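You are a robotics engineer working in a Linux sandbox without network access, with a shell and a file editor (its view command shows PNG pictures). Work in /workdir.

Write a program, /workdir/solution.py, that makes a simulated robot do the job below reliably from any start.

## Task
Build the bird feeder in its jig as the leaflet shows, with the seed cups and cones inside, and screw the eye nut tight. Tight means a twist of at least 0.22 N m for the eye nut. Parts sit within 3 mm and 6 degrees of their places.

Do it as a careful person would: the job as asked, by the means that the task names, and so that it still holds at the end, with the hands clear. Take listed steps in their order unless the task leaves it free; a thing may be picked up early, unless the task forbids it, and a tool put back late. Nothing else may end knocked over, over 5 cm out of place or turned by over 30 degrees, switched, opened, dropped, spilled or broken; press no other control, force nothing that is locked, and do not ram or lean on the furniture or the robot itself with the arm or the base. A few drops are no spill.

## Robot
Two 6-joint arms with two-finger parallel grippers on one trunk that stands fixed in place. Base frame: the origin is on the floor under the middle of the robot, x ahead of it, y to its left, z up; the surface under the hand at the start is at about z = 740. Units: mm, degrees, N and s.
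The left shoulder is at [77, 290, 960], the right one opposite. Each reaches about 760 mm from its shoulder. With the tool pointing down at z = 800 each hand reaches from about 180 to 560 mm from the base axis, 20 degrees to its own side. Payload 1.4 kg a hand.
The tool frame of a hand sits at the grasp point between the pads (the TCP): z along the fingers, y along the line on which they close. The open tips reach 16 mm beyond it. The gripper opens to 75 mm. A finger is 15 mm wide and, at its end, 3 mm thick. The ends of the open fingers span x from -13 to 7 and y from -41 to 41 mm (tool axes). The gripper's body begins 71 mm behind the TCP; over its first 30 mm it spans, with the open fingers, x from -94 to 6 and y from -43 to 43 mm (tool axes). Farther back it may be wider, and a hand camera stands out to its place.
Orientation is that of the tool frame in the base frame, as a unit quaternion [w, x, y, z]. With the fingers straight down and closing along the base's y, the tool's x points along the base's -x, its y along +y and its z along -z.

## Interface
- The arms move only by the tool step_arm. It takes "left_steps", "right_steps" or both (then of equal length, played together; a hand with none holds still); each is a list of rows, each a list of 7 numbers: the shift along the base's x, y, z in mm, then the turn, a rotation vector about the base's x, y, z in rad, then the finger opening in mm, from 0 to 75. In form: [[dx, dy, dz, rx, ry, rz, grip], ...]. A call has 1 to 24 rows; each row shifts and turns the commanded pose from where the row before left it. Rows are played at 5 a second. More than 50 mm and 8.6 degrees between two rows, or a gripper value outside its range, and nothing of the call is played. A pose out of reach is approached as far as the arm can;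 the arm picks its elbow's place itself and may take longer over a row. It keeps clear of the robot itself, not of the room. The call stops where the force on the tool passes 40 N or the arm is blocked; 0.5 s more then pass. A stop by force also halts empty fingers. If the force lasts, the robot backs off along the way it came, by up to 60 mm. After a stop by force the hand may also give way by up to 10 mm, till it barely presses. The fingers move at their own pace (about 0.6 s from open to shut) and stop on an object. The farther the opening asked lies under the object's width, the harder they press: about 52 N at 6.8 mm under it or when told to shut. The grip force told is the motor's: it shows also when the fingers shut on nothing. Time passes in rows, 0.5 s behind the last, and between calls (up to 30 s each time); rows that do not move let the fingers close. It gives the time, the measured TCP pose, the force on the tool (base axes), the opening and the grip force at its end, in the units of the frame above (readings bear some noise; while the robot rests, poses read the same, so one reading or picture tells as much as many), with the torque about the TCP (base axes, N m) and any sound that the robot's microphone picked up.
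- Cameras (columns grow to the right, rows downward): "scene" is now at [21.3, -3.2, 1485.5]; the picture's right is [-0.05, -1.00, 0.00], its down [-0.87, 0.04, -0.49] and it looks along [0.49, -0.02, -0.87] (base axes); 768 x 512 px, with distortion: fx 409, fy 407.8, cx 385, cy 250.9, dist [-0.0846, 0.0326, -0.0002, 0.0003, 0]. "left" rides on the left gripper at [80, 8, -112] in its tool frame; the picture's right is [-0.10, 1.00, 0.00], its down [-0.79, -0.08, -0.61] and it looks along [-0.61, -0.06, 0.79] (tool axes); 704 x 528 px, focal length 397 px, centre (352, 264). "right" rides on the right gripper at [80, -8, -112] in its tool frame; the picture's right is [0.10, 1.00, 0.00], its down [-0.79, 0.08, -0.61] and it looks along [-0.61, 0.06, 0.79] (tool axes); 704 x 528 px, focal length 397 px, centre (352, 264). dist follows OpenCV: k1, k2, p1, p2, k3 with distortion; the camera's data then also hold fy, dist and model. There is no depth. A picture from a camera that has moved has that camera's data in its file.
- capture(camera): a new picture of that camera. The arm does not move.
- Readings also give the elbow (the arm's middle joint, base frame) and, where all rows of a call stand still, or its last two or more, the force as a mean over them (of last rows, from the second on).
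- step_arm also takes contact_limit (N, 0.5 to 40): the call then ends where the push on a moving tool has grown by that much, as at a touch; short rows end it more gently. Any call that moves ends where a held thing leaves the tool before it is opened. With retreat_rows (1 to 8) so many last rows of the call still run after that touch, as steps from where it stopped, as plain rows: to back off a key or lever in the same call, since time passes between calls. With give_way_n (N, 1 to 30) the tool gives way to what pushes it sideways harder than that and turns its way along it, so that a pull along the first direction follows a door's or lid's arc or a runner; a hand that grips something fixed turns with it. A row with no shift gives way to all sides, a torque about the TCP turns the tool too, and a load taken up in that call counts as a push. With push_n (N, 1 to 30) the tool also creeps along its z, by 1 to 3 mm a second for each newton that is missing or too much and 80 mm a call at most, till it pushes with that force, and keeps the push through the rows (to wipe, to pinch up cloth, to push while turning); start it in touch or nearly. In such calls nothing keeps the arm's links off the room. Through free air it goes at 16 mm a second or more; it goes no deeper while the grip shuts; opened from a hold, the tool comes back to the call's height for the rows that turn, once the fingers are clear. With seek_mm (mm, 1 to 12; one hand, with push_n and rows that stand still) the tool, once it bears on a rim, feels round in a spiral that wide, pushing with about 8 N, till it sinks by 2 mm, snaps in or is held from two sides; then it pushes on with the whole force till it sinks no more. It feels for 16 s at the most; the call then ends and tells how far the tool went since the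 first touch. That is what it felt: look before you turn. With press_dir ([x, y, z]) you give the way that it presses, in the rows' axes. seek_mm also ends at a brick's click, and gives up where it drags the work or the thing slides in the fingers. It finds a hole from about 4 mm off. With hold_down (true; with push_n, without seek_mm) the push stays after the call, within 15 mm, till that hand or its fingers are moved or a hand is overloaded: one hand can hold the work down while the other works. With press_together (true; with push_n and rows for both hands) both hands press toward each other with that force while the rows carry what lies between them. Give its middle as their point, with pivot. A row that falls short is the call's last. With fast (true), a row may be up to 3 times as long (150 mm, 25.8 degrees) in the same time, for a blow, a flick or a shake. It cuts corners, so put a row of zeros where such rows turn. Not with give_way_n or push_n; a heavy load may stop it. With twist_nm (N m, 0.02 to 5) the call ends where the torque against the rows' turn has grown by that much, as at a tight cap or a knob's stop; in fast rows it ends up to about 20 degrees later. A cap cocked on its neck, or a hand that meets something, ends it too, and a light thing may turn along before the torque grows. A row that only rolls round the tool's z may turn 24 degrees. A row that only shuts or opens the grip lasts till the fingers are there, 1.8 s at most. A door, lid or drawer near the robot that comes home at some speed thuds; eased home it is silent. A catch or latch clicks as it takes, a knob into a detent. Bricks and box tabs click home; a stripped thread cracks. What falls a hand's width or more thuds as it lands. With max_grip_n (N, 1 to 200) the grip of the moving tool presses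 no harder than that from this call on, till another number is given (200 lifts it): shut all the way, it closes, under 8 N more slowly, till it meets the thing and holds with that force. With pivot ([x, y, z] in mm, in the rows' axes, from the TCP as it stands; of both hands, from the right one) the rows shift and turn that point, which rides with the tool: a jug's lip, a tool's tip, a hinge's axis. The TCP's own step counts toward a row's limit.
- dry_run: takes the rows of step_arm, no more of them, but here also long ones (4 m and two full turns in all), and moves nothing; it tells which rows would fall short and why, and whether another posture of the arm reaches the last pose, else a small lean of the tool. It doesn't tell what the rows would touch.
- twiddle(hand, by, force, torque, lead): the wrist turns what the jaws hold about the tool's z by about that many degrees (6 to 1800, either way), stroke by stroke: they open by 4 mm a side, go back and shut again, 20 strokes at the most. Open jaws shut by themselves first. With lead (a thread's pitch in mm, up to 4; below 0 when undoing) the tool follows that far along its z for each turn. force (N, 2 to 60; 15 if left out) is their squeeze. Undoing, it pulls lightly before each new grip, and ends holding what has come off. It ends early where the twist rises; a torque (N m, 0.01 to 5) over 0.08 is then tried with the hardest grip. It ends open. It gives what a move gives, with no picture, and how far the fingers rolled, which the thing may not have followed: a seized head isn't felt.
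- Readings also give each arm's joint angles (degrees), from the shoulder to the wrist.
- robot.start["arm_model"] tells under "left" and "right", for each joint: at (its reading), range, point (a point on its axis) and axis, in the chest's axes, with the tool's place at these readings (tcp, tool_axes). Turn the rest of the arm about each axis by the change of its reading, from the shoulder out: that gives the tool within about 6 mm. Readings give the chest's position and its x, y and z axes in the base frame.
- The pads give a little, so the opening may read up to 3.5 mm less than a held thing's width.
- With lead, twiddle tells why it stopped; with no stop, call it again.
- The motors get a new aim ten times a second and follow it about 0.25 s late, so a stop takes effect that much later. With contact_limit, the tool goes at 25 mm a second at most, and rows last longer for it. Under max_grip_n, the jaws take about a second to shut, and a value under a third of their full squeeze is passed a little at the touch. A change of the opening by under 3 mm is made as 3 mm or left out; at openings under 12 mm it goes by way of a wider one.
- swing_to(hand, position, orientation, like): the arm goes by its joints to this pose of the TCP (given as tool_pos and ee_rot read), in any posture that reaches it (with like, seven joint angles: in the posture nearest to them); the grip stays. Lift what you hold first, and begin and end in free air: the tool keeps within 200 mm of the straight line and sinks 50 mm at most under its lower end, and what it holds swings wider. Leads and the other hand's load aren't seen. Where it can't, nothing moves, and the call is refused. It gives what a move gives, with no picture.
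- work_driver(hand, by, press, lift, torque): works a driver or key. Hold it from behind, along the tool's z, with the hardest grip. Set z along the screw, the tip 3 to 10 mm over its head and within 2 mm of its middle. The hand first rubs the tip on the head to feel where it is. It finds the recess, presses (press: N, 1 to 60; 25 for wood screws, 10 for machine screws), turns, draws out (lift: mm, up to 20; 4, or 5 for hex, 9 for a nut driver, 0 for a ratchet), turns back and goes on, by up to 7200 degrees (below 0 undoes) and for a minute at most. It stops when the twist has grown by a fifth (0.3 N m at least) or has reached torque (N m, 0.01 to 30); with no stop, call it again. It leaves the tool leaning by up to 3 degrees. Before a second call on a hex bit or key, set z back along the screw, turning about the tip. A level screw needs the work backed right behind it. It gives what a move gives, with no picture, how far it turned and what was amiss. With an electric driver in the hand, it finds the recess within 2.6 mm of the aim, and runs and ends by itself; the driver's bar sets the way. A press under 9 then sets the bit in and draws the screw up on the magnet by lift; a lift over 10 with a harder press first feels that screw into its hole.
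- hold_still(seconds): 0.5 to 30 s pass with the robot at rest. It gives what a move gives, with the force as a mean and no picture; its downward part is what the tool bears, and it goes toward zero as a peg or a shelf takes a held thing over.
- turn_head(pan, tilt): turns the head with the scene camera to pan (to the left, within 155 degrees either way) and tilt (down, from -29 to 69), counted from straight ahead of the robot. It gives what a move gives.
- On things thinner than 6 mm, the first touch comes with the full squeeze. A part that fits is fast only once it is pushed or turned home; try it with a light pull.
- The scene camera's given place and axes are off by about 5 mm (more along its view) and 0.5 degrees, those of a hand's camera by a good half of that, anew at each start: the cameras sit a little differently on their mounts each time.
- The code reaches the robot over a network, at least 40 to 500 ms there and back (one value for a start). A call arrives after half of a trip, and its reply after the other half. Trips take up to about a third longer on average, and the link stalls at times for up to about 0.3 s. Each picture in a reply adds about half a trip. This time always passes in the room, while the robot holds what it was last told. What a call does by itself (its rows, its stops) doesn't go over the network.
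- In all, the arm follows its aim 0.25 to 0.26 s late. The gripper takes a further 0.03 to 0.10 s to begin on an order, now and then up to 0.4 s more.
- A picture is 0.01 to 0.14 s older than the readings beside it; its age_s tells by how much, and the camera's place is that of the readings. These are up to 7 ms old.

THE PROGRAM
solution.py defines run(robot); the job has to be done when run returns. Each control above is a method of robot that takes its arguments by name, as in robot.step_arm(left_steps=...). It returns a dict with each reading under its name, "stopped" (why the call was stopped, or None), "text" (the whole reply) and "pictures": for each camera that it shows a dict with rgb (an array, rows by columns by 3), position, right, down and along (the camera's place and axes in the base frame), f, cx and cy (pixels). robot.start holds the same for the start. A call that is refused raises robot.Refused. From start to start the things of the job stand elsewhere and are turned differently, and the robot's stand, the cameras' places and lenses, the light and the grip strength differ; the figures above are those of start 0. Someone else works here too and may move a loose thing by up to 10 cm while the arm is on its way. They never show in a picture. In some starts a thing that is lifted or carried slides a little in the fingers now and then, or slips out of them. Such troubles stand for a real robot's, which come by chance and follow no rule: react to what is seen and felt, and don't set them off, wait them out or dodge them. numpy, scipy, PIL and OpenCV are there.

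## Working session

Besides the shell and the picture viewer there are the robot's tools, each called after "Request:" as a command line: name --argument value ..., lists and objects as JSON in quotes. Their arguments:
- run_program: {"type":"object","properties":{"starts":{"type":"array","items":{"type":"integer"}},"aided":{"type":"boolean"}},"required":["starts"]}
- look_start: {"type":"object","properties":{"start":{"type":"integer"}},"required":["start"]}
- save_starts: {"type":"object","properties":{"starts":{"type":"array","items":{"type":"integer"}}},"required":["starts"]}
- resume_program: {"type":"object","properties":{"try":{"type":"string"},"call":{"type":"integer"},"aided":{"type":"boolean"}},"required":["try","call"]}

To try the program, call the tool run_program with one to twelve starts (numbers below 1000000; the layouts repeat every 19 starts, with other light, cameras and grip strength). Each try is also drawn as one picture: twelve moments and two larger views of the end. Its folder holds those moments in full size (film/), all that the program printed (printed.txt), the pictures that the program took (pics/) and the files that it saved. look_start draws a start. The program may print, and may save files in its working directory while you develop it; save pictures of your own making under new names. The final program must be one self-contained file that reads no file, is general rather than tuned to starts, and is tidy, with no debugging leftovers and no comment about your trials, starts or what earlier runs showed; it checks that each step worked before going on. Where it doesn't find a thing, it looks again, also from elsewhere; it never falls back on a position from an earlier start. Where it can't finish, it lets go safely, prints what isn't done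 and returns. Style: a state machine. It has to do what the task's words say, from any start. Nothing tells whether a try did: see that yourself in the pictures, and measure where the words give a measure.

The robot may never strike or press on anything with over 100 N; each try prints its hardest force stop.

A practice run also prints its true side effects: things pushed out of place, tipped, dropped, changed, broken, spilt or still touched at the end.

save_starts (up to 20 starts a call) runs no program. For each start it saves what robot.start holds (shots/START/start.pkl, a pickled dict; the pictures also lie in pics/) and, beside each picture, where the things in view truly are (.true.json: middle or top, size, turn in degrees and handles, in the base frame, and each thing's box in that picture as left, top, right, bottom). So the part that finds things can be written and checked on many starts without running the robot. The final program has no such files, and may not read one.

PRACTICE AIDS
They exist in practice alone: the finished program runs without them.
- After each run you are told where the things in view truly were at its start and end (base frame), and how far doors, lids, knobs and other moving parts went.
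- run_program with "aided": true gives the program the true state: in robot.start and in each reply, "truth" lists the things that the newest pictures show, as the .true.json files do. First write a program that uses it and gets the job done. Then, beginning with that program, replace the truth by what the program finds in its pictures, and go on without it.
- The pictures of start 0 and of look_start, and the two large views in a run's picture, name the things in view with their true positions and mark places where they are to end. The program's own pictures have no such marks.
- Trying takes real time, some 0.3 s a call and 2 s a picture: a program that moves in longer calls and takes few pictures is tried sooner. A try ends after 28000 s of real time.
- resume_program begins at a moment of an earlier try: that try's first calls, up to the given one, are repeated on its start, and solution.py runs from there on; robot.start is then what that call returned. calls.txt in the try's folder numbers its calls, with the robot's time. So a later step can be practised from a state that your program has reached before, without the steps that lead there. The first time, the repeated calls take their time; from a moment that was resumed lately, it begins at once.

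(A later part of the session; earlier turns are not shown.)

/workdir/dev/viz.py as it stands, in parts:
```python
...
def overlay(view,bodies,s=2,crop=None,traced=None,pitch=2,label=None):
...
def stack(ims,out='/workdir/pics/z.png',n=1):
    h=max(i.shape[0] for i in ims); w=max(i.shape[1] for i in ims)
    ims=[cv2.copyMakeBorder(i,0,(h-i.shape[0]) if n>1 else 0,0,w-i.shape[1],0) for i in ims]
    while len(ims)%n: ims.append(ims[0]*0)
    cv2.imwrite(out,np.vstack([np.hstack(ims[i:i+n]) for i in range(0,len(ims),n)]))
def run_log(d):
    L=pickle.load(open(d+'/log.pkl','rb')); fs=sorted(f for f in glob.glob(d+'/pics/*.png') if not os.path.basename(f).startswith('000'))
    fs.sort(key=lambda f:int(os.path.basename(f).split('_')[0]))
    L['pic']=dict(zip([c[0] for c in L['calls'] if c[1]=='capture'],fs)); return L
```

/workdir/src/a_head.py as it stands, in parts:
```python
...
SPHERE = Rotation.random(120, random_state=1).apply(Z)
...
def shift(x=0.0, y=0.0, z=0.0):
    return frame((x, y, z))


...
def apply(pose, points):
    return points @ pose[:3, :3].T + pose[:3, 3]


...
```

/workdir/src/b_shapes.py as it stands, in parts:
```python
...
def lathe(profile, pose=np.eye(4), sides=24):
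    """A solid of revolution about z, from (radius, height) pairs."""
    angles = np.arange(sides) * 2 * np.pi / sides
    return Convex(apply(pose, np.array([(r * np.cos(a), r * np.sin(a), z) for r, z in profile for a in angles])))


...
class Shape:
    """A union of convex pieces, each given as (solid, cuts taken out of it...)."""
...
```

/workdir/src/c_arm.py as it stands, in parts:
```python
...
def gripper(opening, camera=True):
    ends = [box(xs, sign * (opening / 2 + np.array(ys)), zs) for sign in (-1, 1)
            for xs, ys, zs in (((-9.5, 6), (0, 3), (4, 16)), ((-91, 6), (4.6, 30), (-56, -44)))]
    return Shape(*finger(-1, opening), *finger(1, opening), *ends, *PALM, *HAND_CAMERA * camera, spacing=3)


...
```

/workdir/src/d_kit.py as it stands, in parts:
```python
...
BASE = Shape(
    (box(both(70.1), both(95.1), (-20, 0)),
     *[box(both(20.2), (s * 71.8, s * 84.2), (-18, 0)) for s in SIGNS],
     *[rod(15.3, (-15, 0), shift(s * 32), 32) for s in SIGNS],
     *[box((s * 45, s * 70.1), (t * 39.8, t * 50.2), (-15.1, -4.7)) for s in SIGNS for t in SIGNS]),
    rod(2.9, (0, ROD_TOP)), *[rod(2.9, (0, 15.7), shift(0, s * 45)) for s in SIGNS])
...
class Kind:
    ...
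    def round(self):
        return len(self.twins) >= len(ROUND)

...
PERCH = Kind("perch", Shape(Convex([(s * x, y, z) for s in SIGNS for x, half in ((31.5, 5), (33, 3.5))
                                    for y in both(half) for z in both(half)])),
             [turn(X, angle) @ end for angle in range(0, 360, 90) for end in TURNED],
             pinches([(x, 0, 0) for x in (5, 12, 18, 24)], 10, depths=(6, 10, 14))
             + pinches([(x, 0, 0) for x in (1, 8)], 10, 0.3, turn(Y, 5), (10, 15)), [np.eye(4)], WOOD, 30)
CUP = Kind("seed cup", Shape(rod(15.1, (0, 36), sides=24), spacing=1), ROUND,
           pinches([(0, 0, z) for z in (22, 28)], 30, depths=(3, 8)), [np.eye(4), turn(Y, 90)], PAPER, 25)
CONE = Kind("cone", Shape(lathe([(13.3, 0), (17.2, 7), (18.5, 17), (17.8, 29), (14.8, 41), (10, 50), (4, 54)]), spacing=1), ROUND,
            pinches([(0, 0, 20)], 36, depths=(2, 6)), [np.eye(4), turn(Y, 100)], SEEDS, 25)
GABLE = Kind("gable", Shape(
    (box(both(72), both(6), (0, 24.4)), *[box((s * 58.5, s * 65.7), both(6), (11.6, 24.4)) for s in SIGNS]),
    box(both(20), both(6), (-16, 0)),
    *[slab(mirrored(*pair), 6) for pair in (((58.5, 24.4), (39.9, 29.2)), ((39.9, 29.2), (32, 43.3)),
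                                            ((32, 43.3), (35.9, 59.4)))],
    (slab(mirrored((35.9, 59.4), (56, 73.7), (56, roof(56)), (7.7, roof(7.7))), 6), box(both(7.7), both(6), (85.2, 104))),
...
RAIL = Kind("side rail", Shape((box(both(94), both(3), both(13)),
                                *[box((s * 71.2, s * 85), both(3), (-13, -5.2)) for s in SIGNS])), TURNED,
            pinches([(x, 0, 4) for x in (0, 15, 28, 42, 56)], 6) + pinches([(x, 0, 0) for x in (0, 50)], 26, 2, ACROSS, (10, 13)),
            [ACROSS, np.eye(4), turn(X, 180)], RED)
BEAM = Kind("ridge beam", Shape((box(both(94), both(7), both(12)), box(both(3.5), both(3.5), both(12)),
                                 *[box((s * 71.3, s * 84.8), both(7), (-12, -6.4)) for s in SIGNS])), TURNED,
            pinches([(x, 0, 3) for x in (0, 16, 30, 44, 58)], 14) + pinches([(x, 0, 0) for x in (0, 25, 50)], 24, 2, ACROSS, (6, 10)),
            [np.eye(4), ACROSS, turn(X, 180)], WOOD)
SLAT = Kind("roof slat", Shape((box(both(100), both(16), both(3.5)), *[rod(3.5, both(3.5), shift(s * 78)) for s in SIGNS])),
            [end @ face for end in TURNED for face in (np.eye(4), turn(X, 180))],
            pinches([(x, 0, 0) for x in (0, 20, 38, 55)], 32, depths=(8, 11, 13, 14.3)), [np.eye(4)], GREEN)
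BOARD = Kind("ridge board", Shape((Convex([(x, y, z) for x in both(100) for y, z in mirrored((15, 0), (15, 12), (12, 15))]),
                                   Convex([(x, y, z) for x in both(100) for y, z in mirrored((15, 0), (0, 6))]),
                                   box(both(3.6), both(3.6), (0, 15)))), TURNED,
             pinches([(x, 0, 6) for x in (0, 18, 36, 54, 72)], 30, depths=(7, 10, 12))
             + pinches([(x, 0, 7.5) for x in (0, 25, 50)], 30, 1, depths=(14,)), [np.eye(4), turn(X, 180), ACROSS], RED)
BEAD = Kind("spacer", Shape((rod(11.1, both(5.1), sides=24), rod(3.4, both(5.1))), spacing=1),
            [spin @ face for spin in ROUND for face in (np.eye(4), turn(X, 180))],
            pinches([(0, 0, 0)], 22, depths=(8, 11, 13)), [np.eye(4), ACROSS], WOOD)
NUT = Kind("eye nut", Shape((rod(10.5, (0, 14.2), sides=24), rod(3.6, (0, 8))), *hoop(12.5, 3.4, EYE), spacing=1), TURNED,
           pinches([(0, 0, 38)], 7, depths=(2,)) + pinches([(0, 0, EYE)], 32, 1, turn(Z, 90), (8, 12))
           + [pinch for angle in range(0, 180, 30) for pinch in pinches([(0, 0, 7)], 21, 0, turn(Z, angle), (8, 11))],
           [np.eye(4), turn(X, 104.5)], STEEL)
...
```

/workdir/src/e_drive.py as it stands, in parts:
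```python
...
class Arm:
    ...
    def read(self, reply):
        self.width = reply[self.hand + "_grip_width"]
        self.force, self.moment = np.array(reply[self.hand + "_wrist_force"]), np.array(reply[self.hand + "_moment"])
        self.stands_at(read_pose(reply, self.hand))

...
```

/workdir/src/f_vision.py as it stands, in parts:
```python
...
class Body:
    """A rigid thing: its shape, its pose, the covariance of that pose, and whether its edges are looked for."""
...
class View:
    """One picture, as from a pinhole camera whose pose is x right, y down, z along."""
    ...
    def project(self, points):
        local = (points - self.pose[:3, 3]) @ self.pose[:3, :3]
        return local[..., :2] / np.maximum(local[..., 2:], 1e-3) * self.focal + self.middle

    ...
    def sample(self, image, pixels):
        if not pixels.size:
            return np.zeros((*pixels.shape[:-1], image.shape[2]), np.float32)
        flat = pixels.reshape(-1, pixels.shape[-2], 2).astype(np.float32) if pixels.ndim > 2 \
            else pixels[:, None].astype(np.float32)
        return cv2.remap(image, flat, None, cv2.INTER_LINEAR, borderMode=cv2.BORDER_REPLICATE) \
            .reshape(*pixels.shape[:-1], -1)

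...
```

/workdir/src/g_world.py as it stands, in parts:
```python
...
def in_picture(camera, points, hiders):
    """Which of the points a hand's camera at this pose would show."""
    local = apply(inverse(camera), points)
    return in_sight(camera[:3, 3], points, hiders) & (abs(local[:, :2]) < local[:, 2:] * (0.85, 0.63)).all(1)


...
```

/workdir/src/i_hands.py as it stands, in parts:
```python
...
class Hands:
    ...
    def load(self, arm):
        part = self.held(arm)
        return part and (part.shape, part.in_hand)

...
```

View /workdir/runs/025_start108/film.png

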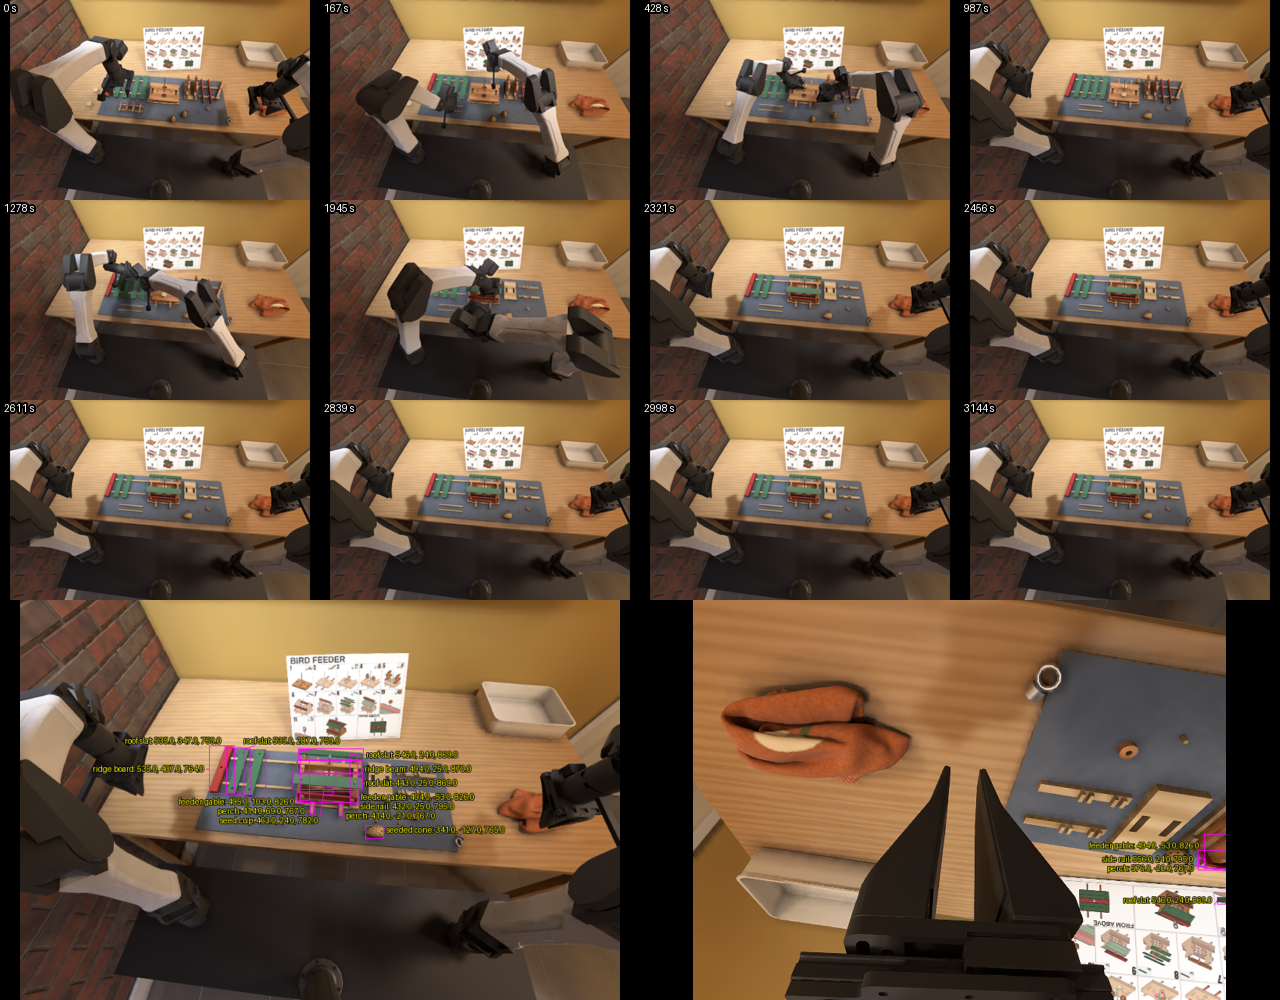

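```bash
cd /workdir; cat dev/t43.py; cat dev/p6.py; cat dev/all.py; python dev/t43.py runs/025_start108 90 2 4 219 221 237 239 243 246 248 251 254 265 282 287
```

```text
# zooms on given calls: dir half scale cols n...
exec(open('/workdir/dev/all.py').read())
KINDS = {k.name: k for k in (PERCH, CUP, CONE, GABLE, RAIL, BEAM, SLAT, BOARD, BEAD, NUT)}
L=run_log(sys.argv[1]); half,s,cols=map(int,sys.argv[2:5]); ns=list(map(int,sys.argv[5:])); ims=[]
for k in L['looks']:
    for n,cam,pose in k['views']:
        if n in ns:
            v=View(load(L['pic'][n])); v.pose=pose
            parts=[(Body(KINDS[name].shape,p),f) for name,p,f in k['parts']]
            bodies=[Body(BASE,k['kit']),Body(JIG_AND_RACKS,k['kit'])]+[p for p,_ in parts]+[Body(gripper(round(x[2]),False),x[1],traced=False) for x in k['arms'].values()]
            f=[p for p,f in parts if f]
            if half and f: c=v.project(apply(f[0].pose,f[0].shape.centre)).astype(int).clip(half,v.size-half); crop=(c[0]-half,c[1]-half,c[0]+half,c[1]+half)
            else: crop=None
            ims.append(overlay(v,bodies,s,crop,pitch=float(os.environ.get('PITCH',3)),label='%d %s'%(n,cam)))
stack(ims,n=cols)
# offline from a snapshot
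__name__='x'; exec(open('/workdir/dev/p2.py').read())
def from_snap(d,n):
    L=pickle.load(open(d+'/log.pkl','rb')); r=Fake(1); b=Builder(r); restore(b.world,L['snaps'][n])
    for a in b.drive.arms: r.T[a.hand]=tool_pose(a.hand,a.aim); r.w[a.hand]=a.width; a.q=a.aim
    b.part=next((p for p in b.world.parts if p.holder),None); b.seat=(b.open_seats()+[None])[0]
    if b.part: r.min_width[b.part.holder.hand]=b.part.holder.width
    return b
def why(spot,arm,index,n=6):
    b=spot.bound(arm)[index]; grasp,width=spot.grasps[0][index],spot.grasps[1][index]; room=spot.room
    for c in np.argsort(b)[:n]:
        if b[c]==np.inf: break
        part=spot.poses[c]; pose=part@grasp; q=arm.joints(pose); travel=max(spot.travel-spot.stops[c],0)+4
        centres=arm.balls_at(q); d=np.min([room.tree.query(centres)[0]]+[s.distance(apply(p,centres)) for s,p in room.solids],axis=0)-BALL_RADII
        print('  bound %.1f stop %s z'%(b[c],spot.stops[c]),pose[:3,2],'q',q.round(),'clear %.1f'%room.clearance(arm,pose,width+2*spot.gaps[-1]),'balls %.1f'%d[2:].min(),d[2:].argmin()+2,'travel',[round(float(room.clearance(arm,moved(pose,-spot.way*s),width)),1) for s in np.linspace(0,travel,3)],bool(spot.try_hold(arm,grasp,width,c)))
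import glob as _g
for _f in sorted(_g.glob('/workdir/src/*.py')): exec(compile(open(_f).read(),_f,'exec'))
exec(open('/workdir/dev/viz.py').read())
JS={0:(445,-75),2:(445,-75),1:(495,-25),3:(445,-25),9:(445,-25),11:(445,-25),16:(445,-25),4:(495,-125),8:(495,-125),14:(495,-125),5:(395,75),6:(445,75),18:(445,75),7:(395,-25),10:(395,25),17:(395,25),12:(445,-125),13:(495,25),15:(495,-75)}
```

View /workdir/pics/z.png

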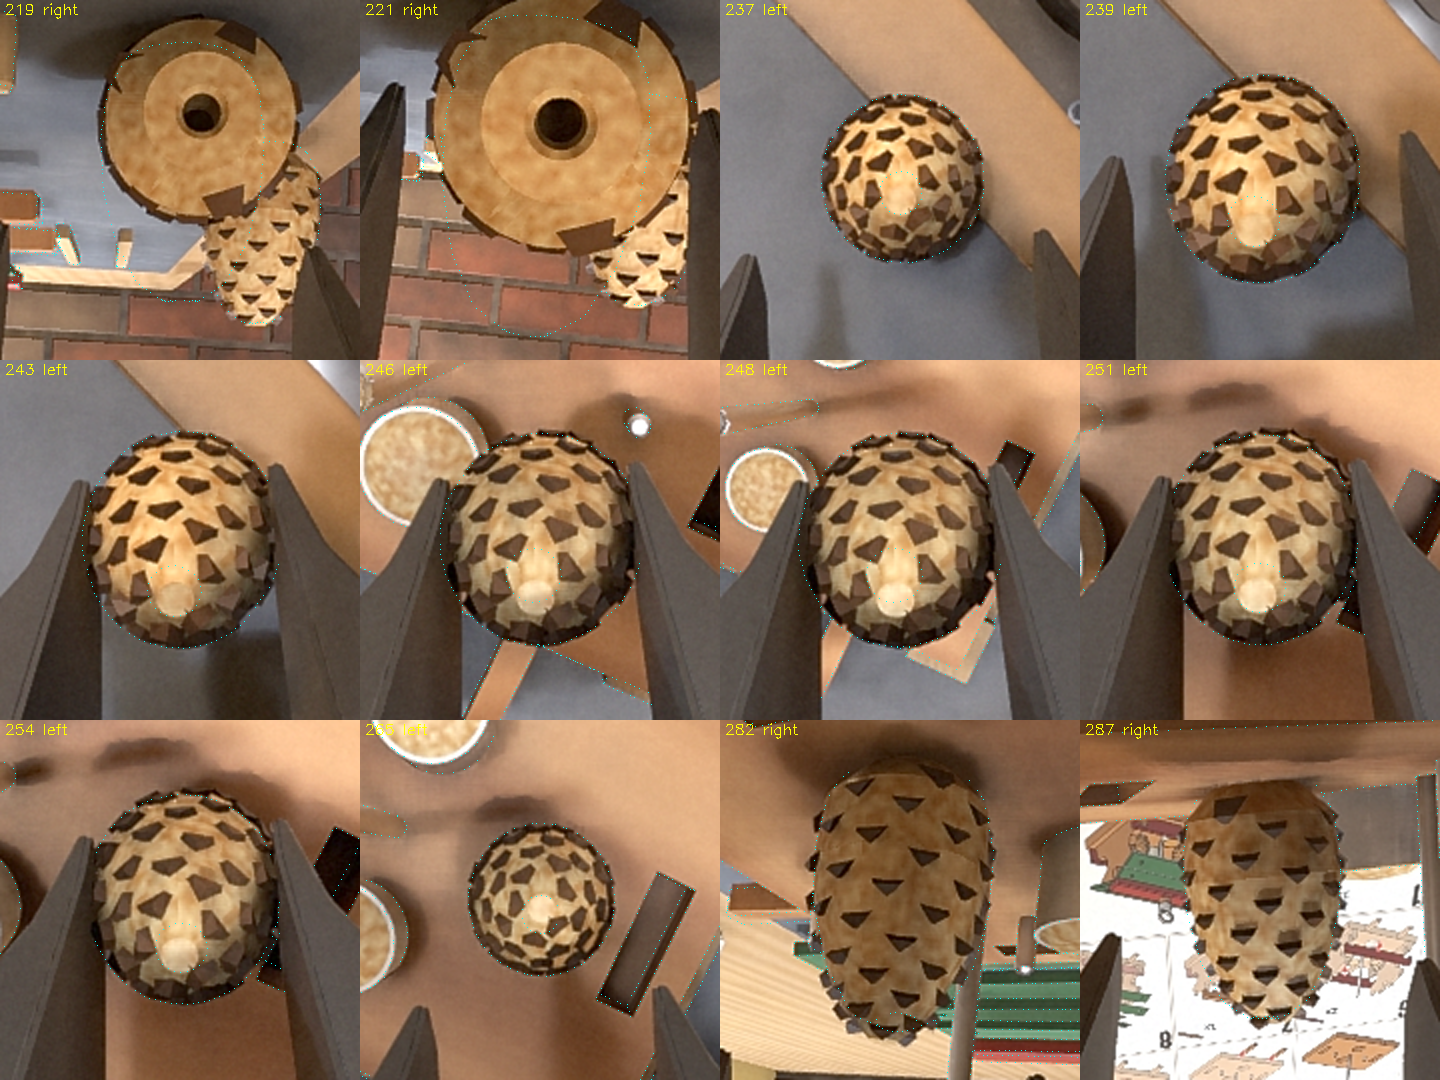

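```bash
cd /workdir; cat > dev/t45.py <<'E'
exec(open('/workdir/dev/all.py').read())
L=run_log(sys.argv[1]); a,b=map(int,sys.argv[2:4])
for n,name,k,r in L['calls']:
    if a<=n<=b:
        h=[x for x in k if x.endswith('_steps')]
        if h:
            hand=h[0][:-6]; print(n,name,hand,len(k[h[0]]),'t%.0f'%r['time_s'],np.round(r[hand+'_tool_pos']),'w',r[hand+'_grip_width'],'F',r[hand+'_wrist_force'],{x:y for x,y in k.items() if x!=h[0]},r['stopped'], r['text'].split('heard:')[1][:40] if 'heard:' in r['text'] else '')
        else: print(n,name,k)
E
python dev/t45.py runs/025_start108 205 222; ls runs/025_start108/film; sed -n 1,40p dev/viz.py; tail -5 runs/025_start108/printed.txt | cut -c1-600
```

```text
205 step_arm left 20 t518 [462.  24. 809.] w 29.0 F [3.7, -2.2, -0.5] {} None 
206 step_arm left 13 t522 [462.  25. 807.] w 29.0 F [-1.1, 1.2, -0.7] {} None 
207 capture {'camera': 'left'}
208 step_arm left 16 t527 [463.  25. 800.] w 29.0 F [0.3, 1.7, 2.6] {} None 
209 step_arm left 12 t530 [463.  25. 799.] w 29.0 F [0.9, 0.6, 6.6] {} None 
210 step_arm left 2 t532 [464.  26. 800.] w 29.0 F [-2.6, 1.8, 1.8] {} None 
211 step_arm left 1 t533 [465.  26. 800.] w 38.0 F [-1.7, 1.7, 0.1] {} None 
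212 step_arm left 7 t535 [458.  20. 838.] w 38.0 F [-1.2, 0.8, -0.7] {} None 
213 capture {'camera': 'left'}
214 step_arm left 1 t538 [458.  19. 840.] w 13.9 F [0.3, -0.8, 0.0] {} None 
215 step_arm left 24 t546 [304. 461. 988.] w 13.9 F [2.0, 0.5, 0.7] {} None 
216 step_arm left 3 t548 [290. 469. 991.] w 13.9 F [2.2, 0.1, 0.3] {} None 
217 step_arm right 19 t553 [ 347. -154.  800.] w 13.9 F [-0.7, -0.9, 0.7] {} None 
218 step_arm right 1 t554 [ 346. -154.  800.] w 53.9 F [0.4, -0.2, 1.4] {} None 
219 capture {'camera': 'right'}
220 step_arm right 13 t558 [ 338. -118.  770.] w 53.9 F [1.5, -0.6, 1.0] {'contact_limit': 15} None 
221 capture {'camera': 'right'}
222 step_arm left 1 t560 [289. 468. 991.] w 13.9 F [1.1, -0.5, -0.8] {} None 
00_0s.png
01_167s.png
02_428s.png
03_987s.png
04_1278s.png
05_1945s.png
06_2321s.png
07_2456s.png
08_2611s.png
09_2839s.png
10_2998s.png
11_3144s.png
import json,glob,pickle,time,os,sys
np.set_printoptions(precision=2, suppress=True, linewidth=200)
def load(f):
    c=json.load(open(f[:-4]+'.json')); c['rgb']=cv2.imread(f)[...,::-1]; return c
def overlay(view,bodies,s=2,crop=None,traced=None,pitch=2,label=None):
    tr=Trace(view,bodies,traced,pitch)
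    x0,y0,x1,y1=crop or (0,0,*view.size)
    im=view.rgb[y0:y1,x0:x1,::-1]; im=(im/np.percentile(im,99.5)).clip(0,1)**.8*255
    im=cv2.resize(im.astype(np.uint8),None,fx=s,fy=s,interpolation=cv2.INTER_CUBIC)
    for p in tr.pixels:
        q=((p-(x0,y0)+.5)*s-.5).round().astype(int)
        if 0<=q[0]<im.shape[1] and 0<=q[1]<im.shape[0]: im[q[1],q[0]]=(255,255,0)
    if label: cv2.putText(im,label,(4,14),0,.5,(0,255,255),1)
    return im
def stack(ims,out='/workdir/pics/z.png',n=1):
    h=max(i.shape[0] for i in ims); w=max(i.shape[1] for i in ims)
    ims=[cv2.copyMakeBorder(i,0,(h-i.shape[0]) if n>1 else 0,0,w-i.shape[1],0) for i in ims]
    while len(ims)%n: ims.append(ims[0]*0)
    cv2.imwrite(out,np.vstack([np.hstack(ims[i:i+n]) for i in range(0,len(ims),n)]))
def run_log(d):
    L=pickle.load(open(d+'/log.pkl','rb')); fs=sorted(f for f in glob.glob(d+'/pics/*.png') if not os.path.basename(f).startswith('000'))
    fs.sort(key=lambda f:int(os.path.basename(f).split('_')[0]))
    L['pic']=dict(zip([c[0] for c in L['calls'] if c[1]=='capture'],fs)); return L
      look r#1216 d0.9/0.2
   survey [(' slat', 0.0, 52, 0, 85, 158), ('board', 4.1, 40, 384, -23, 4), ('pacer', 3.5, -86, -286, -24, 1), ('cone', 2.6, -152, -179, -9, 97), ('cone', 3.0, 103, -95, -30, 2), ('e nut', 2.1, -138, -426, -21, 93)] missing [] 0s
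Trouble: no way was found to take the roof slat.
Not done: put in the roof slat; put in the ridge board; put in the spacer; put in the eye nut; tighten the eye nut.
wall 4982 {'step_arm': 3569, 'capture': 598} cpu 726 MB 487
```

```bash
cd /workdir; cat > dev/t46.py <<'E'
exec(open('/workdir/dev/all.py').read())
d='runs/025_start108'
ims=[cv2.resize(cv2.imread(d+'/film/'+f)[170:330,300:560],None,fx=2.5,fy=2.5,interpolation=cv2.INTER_CUBIC) for f in ('00_0s.png','02_428s.png','03_987s.png')]
print(cv2.imread(d+'/film/00_0s.png').shape)
L=run_log(d); print([(n,L['pic'][n][-14:]) for n in sorted(L['pic'])[:14]])
ims.append(cv2.imread(L['pic'][219]))
stack(ims,n=2)
E
python dev/t46.py
```

```text
(400, 640, 3)
[(3, '/003_scene.png'), (5, 's/005_left.png'), (7, 's/007_left.png'), (9, 's/009_left.png'), (11, '/012_right.png'), (13, '/014_right.png'), (15, '/016_right.png'), (16, '/017_scene.png'), (18, 's/019_left.png'), (20, 's/022_left.png'), (22, '/024_right.png'), (24, '/027_right.png'), (27, '/031_right.png'), (29, '/033_right.png')]
```

View /workdir/pics/z.png

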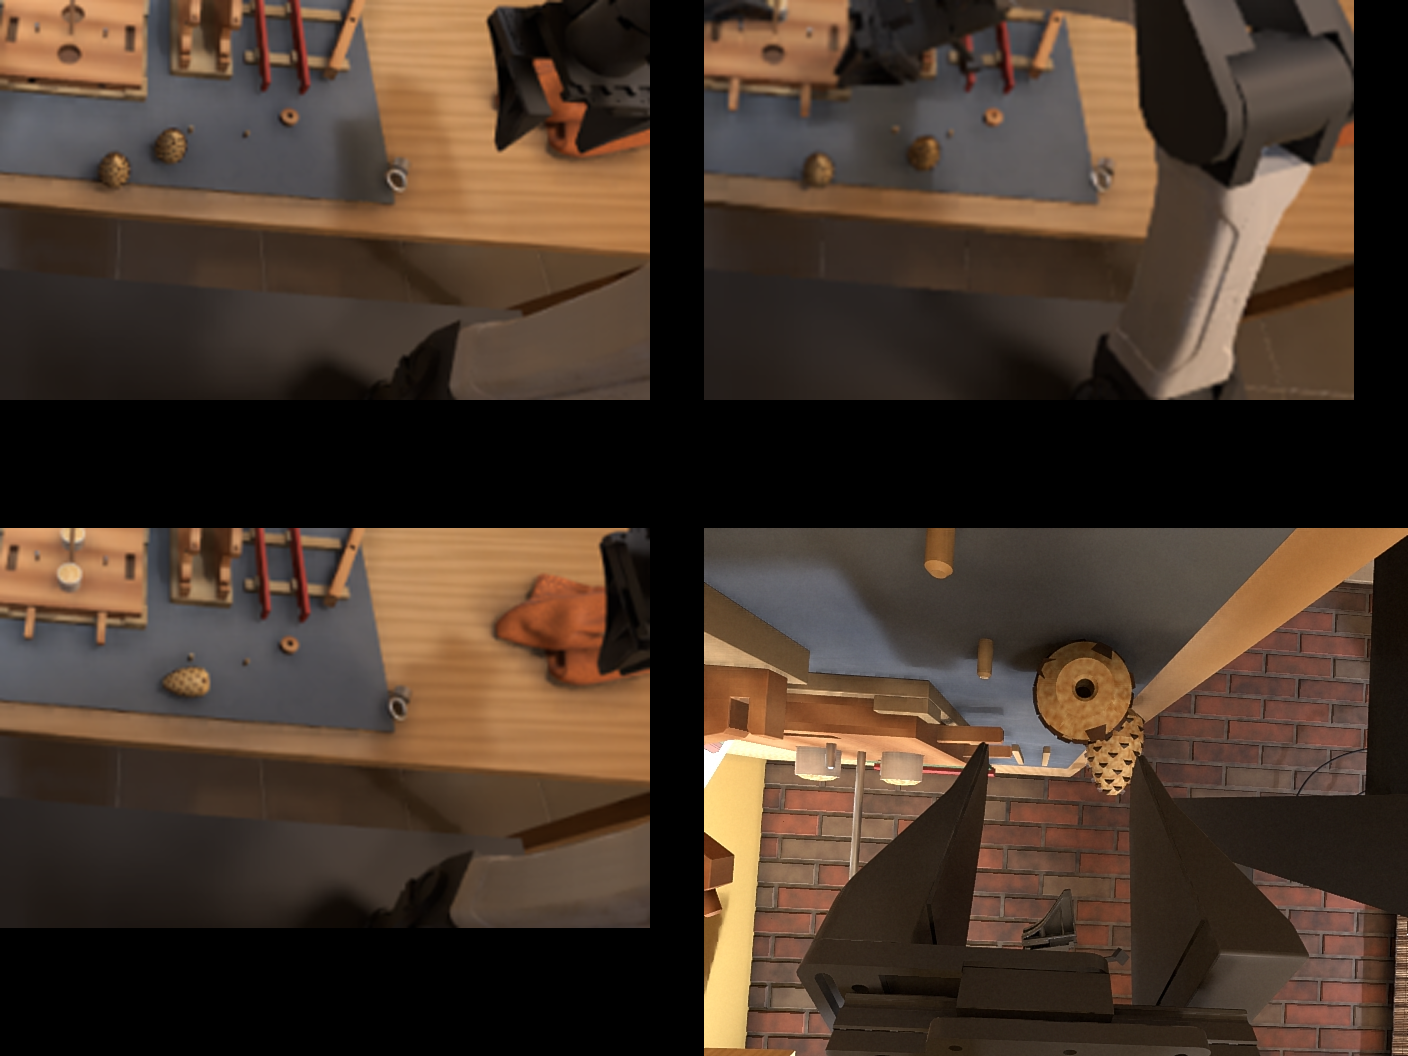

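```bash
cd /workdir; awk '/for 14 call 834/,/for 14 call 886/' runs/025_start108/printed.txt | sed -E 's/ +/ /g' | cut -c1-150 | grep -v survey | tail -22; cat > dev/t47.py <<'E'
exec(open('/workdir/dev/all.py').read())
for d in sorted(glob.glob('runs/0[12]*')):
    try: L=run_log(d)
    except Exception as e: continue
    out=[]
    for k in L.get('looks',[]):
        try:
            for name,p,f in k['parts']:
                if f and name=='seed cup' and p[2,2]<0.7: out.append(k['views'][0][0])
        except Exception: pass
    if out: print(d,out)
E
python dev/t47.py; ls shots | tr '\n' ' '
```

```text
 look r#844 d1.8/0.3 l#845 d0.5/0.2 | [-0.4 1.8 0.5 0.1 0.6 0. ] s0.79
 seen [ 0.5 0. -3.1 -0.1 0. -2.8] tilt [0.1 1. 0.2] F [-0.1 1.3 -0.7]
 push 0 [-0.8 -0.4 -1.9 -0.1 -0.4 -3. ] tilt [-0.4 -0.3 -0.2] F [3.9 0.1 1.7]
 push 3 [-0.3 -0.8 -2.7 -1. -0.9 -1.8] tilt [0.3 0.4 0.2] F [ 2.1 -0.1 2.5]
 push 7 [-0.4 -0. -0.1 -0.8 -0. 0.7] tilt [0.3 0.3 0.1] F [5.3 0.6 7.3]
 home [ 0.1 -0.5 -1.1 -0.7 -0.5 -0.4] tilt [0.3 0.1 0.3] F [-1.2 0.7 1.5]
 look r#854 d1.8/0.2 l#855 d0.6/0.2 | [ 0. -0. -1.2 0.4 1.8 0.2] s0.66
 END [-0.9 -0.6 -1.5 -0.4 -0.6 -1.7] tilt [-0.1 -4.1 -0.2] F [-3.8 -0.6 -0.9]
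 look r#858 d1.9/0.4
 pressed [-2. -2.3 0.8] [5.3 1.3 5.2]
 look r#863 d0.7/0.1 l#864 d0.5/0.2 | [ 3.2 0.1 -1.3 -0.6 1.8 -2. ] s0.84
 END [-0.9 -0.1 -0.5 -6.3 -0.2 -1.2] tilt [-0.2 -0.2 2. ] F [3.8 1.1 0.1]
 look r#867 d2.2/0.3
 pressed [-0.5 -1.5 1.8] [3. 0.4 5.3]
 look r#872 d0.5/0.2 l#873 d0.3/0.1 | [ 2.7 -0.1 -0.6 -0.4 -0.1 -1.5] s0.85
 END [-1.2 -0.1 -0.5 -8. -0.3 -1.3] tilt [-0.3 -0.2 2.5] F [-1. -0.5 -0.7]
Trouble: the roof slat is not quite in its seat.
 look l#880 d0.3/0.2
 look l#882 d0.9/0.2
 look r#884 d0.6/0.2
 look r#886 d0.8/0.1
 == take roof slat [56 0 89] for 14 call 886 cost 13.9 right g [7.8 0. 1.9] z [-0.1 0.9 -0.3] [-0.1 0.9 -0.3] stop 0.0 sl 15 0s
runs/025_start116 [146, 148, 152, 155, 157, 163, 168, 170, 177]
0 1 10 11 12 13 14 15 16 17 18 2 3 4 5 6 7 8 9 
```

```bash
cd /workdir; python dev/t43.py runs/025_start108 0 1 2 844 845 854 855 863 864
```

```text
(no output)
```

View /workdir/pics/z.png

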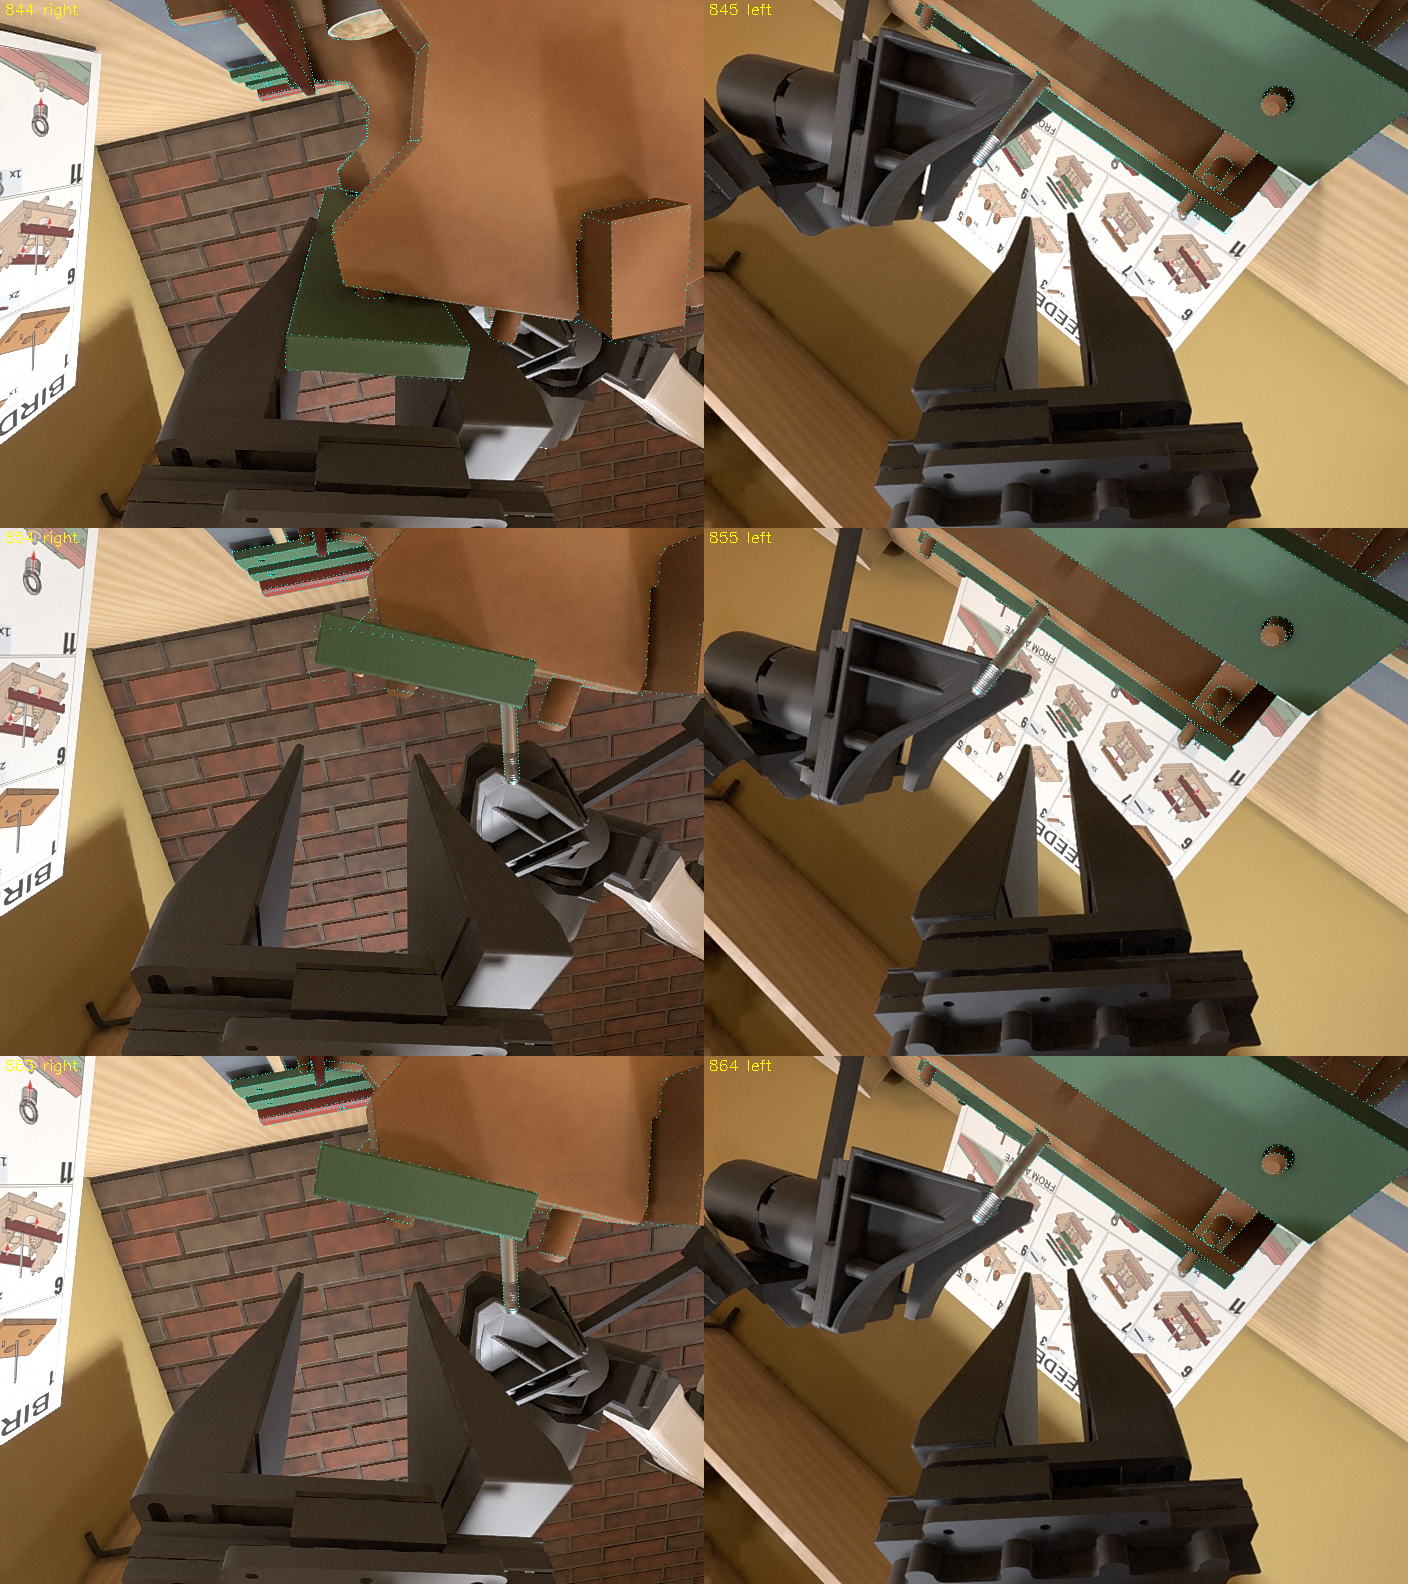

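```bash
cd /workdir; cp -r src bak/src_1815; cat > dev/t48.py <<'E'
exec(open('/workdir/dev/all.py').read())
L=run_log('runs/025_start108'); ims=[]
prof=eval(sys.argv[1]); S=Shape(lathe(prof),spacing=1)
for k in L['looks']:
    for n,cam,pose in k['views']:
        if n in (265,282,287):
            v=View(load(L['pic'][n])); v.pose=pose
            b=Body(S,k['kit']@shift(0,-45,0)); c=v.project(apply(b.pose,S.centre)).astype(int); h=80
            im=overlay(v,[b],3,(c[0]-h,c[1]-h,c[0]+h,c[1]+h),pitch=1,label=str(n)); ims.append(im)
L=run_log('runs/025_start116')
for k in L['looks']:
    for n,cam,pose in k['views']:
        if n in (146,148,152,155,163,170):
            v=View(load(L['pic'][n])); v.pose=pose
            b=[Body(CUP.shape,p) for name,p,f in k['parts'] if f][0]; c=v.project(apply(b.pose,b.shape.centre)).astype(int).clip(80,v.size-80); h=80
            ims.append(overlay(v,[b],3,(c[0]-h,c[1]-h,c[0]+h,c[1]+h),pitch=1,label=str(n)))
stack(ims,n=3)
E
python dev/t48.py "[(13.3, 0), (17.2, 7), (18.5, 17), (17.8, 29), (14.8, 41), (10, 50), (4, 54)]"
```

```text
(no output)
```

View /workdir/pics/z.png

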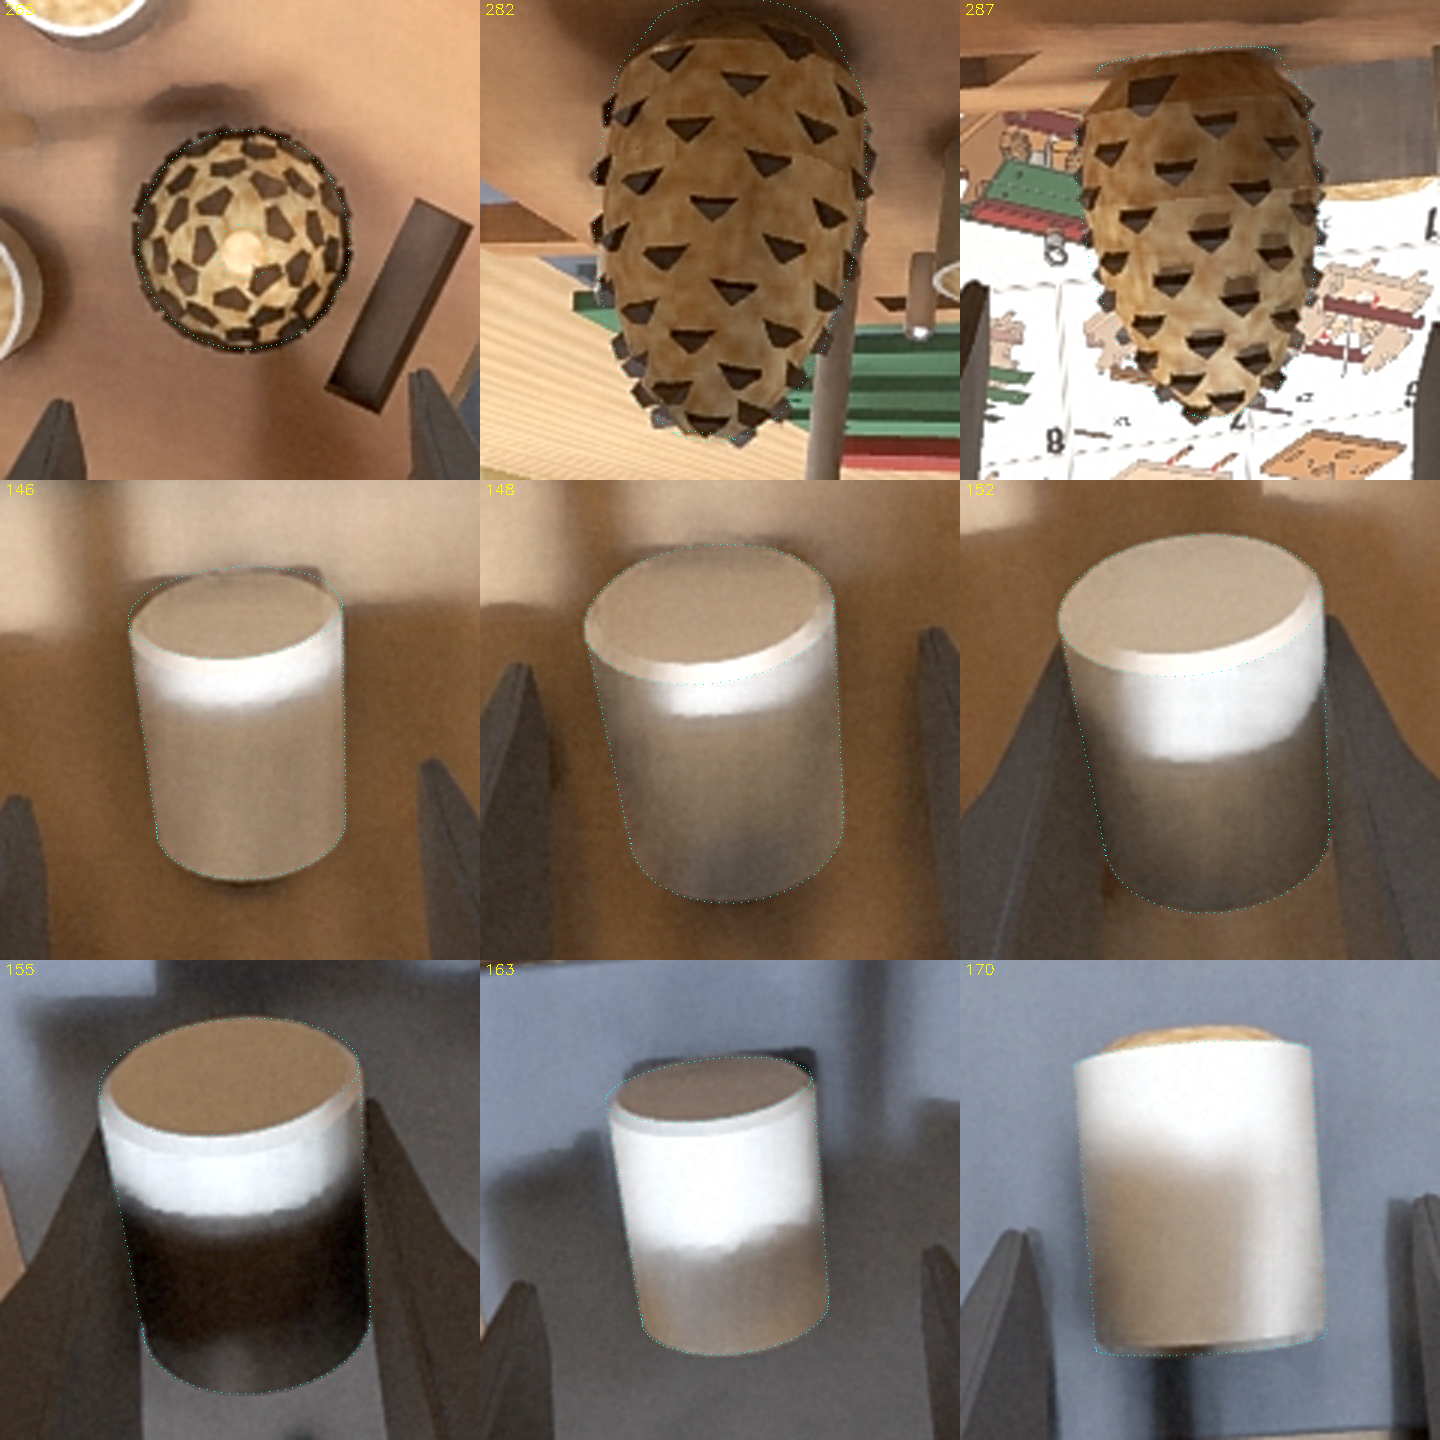

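```bash
cd /workdir; cat > dev/t49.py <<'E'
exec(open('/workdir/dev/all.py').read())
def speckle(view,pose,z):
    g=np.stack(np.meshgrid(*[np.arange(-8,8.1,0.5)]*2,[z]),-1)[:,:,0]
    patch=np.log(view.sample(view.rgb,view.project(apply(pose,g)))+8)
    out=[]
    for ch in (patch.mean(2),patch[...,2],patch[...,2]-patch[...,0]):
        a=cv2.GaussianBlur(ch,(0,0),1.2)-cv2.GaussianBlur(ch,(0,0),3.5)
        out.append(np.median(abs(a))*1000)
    return out,patch.mean()
rows=[]
for d in sorted(glob.glob('runs/02[2-5]*')):
    try: L=run_log(d)
    except Exception as e: continue
    seen=0
    for k in L.get('looks',[]):
        for name,p,f in k['parts']:
            if name!='seed cup': continue
            for n,cam,pose in k['views']:
                if not f and (n%3 or seen>14): continue
                sight=pose[:3,3]-apply(p,CUP.shape.centre); dist=np.linalg.norm(sight); c=sight@p[:3,2]/dist
                if dist>420 or abs(c)<.2: continue
                z=38 if c>0 else 0
                hid=[Body(BASE,k['kit'])]+[Body(gripper(round(x[2]),False),x[1]) for x in k['arms'].values()]+[Body({q.name:q for q in (PERCH, CUP, CONE, GABLE, RAIL, BEAM, SLAT, BOARD, BEAD, NUT)}[a].shape,b) for a,b,_ in k['parts'] if b is not p]
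                if in_picture(pose,apply(p@shift(z=z),SPHERE*(10,10,0)),hid).mean()<.97: continue
                v=View(load(L['pic'][n])); v.pose=pose; s,m=speckle(v,p,z); seen+=not f
                rows.append((d[-3:],n,int(f),round(dist),round(c,2),*np.round(s,1),round(np.exp(m))))
print(len(rows))
for r in rows:
    if r[0]=='116' and r[1]<260: print(*r)
A=np.array([r[3:] for r in rows if r[0]!='116'],float)
for lo,hi in ((0,160),(160,230),(230,300),(300,420)):
    for c0,c1 in ((.2,.45),(.45,.75),(.75,1.01)):
        s=A[(A[:,0]>=lo)&(A[:,0]<hi)&(A[:,1]>=c0)&(A[:,1]<c1)]
        if len(s): print(lo,hi,c0,len(s),'min',s[:,2:5].min(0),'med',np.median(s[:,2:5],0))
E
python dev/t49.py
```

```text
155
116 146 1 180 0.49 7.0 7.9 3.5 118
116 148 1 156 0.63 5.6 6.6 2.9 119
116 152 1 148 0.61 3.1 3.8 2.2 155
116 155 1 148 0.53 4.8 6.0 3.7 95
116 157 1 147 0.53 4.1 4.6 2.6 113
116 163 1 184 0.37 5.7 6.6 6.1 90
116 194 1 188 0.96 1.6 1.6 0.9 180
116 196 1 156 0.93 3.4 3.6 1.0 152
116 200 1 151 0.92 5.1 5.1 0.9 138
116 203 1 150 0.92 6.0 6.3 1.0 143
116 204 1 245 -0.23 27.0 40.3 25.2 84
116 206 1 149 0.92 90.6 107.7 39.2 66
116 211 1 149 0.92 82.6 97.5 33.0 65
116 217 1 149 0.92 85.9 99.3 30.3 69
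116 218 1 234 0.22 26.1 29.5 10.8 86
116 228 1 219 0.98 2.0 1.9 1.2 199
116 229 1 236 0.25 32.2 36.6 8.1 172
116 249 1 265 1.0 2.2 2.1 1.1 189
116 252 1 152 0.89 85.5 99.4 34.7 68
116 257 1 149 0.93 68.7 84.6 33.0 53
0 160 0.2 1 min [32.2 47.4 28.6] med [32.2 47.4 28.6]
0 160 0.75 17 min [26.6 44.9 27.3] med [50.3 67.3 36.5]
160 230 0.2 1 min [32.4 46.4 26.8] med [32.4 46.4 26.8]
160 230 0.45 12 min [25.3 35.1 21.3] med [34.  51.7 36.4]
160 230 0.75 30 min [26.  39.3 24.6] med [29.9 44.  29.1]
230 300 0.2 9 min [21.9 33.4 23.9] med [43.4 57.2 29.5]
230 300 0.45 3 min [30.8 46.8 29.3] med [31.5 47.2 31.9]
230 300 0.75 1 min [30.6 46.6 31.9] med [30.6 46.6 31.9]
300 420 0.2 3 min [27.3 36.7 22.3] med [28.3 38.8 23.4]
300 420 0.75 12 min [21.9 32.3 19.6] med [33.5 49.1 30. ]
```

```bash
cd /workdir; python dev/t43.py runs/025_start116 80 2 4 203 206 211 217 218 228 252 257
```

```text
(no output)
```

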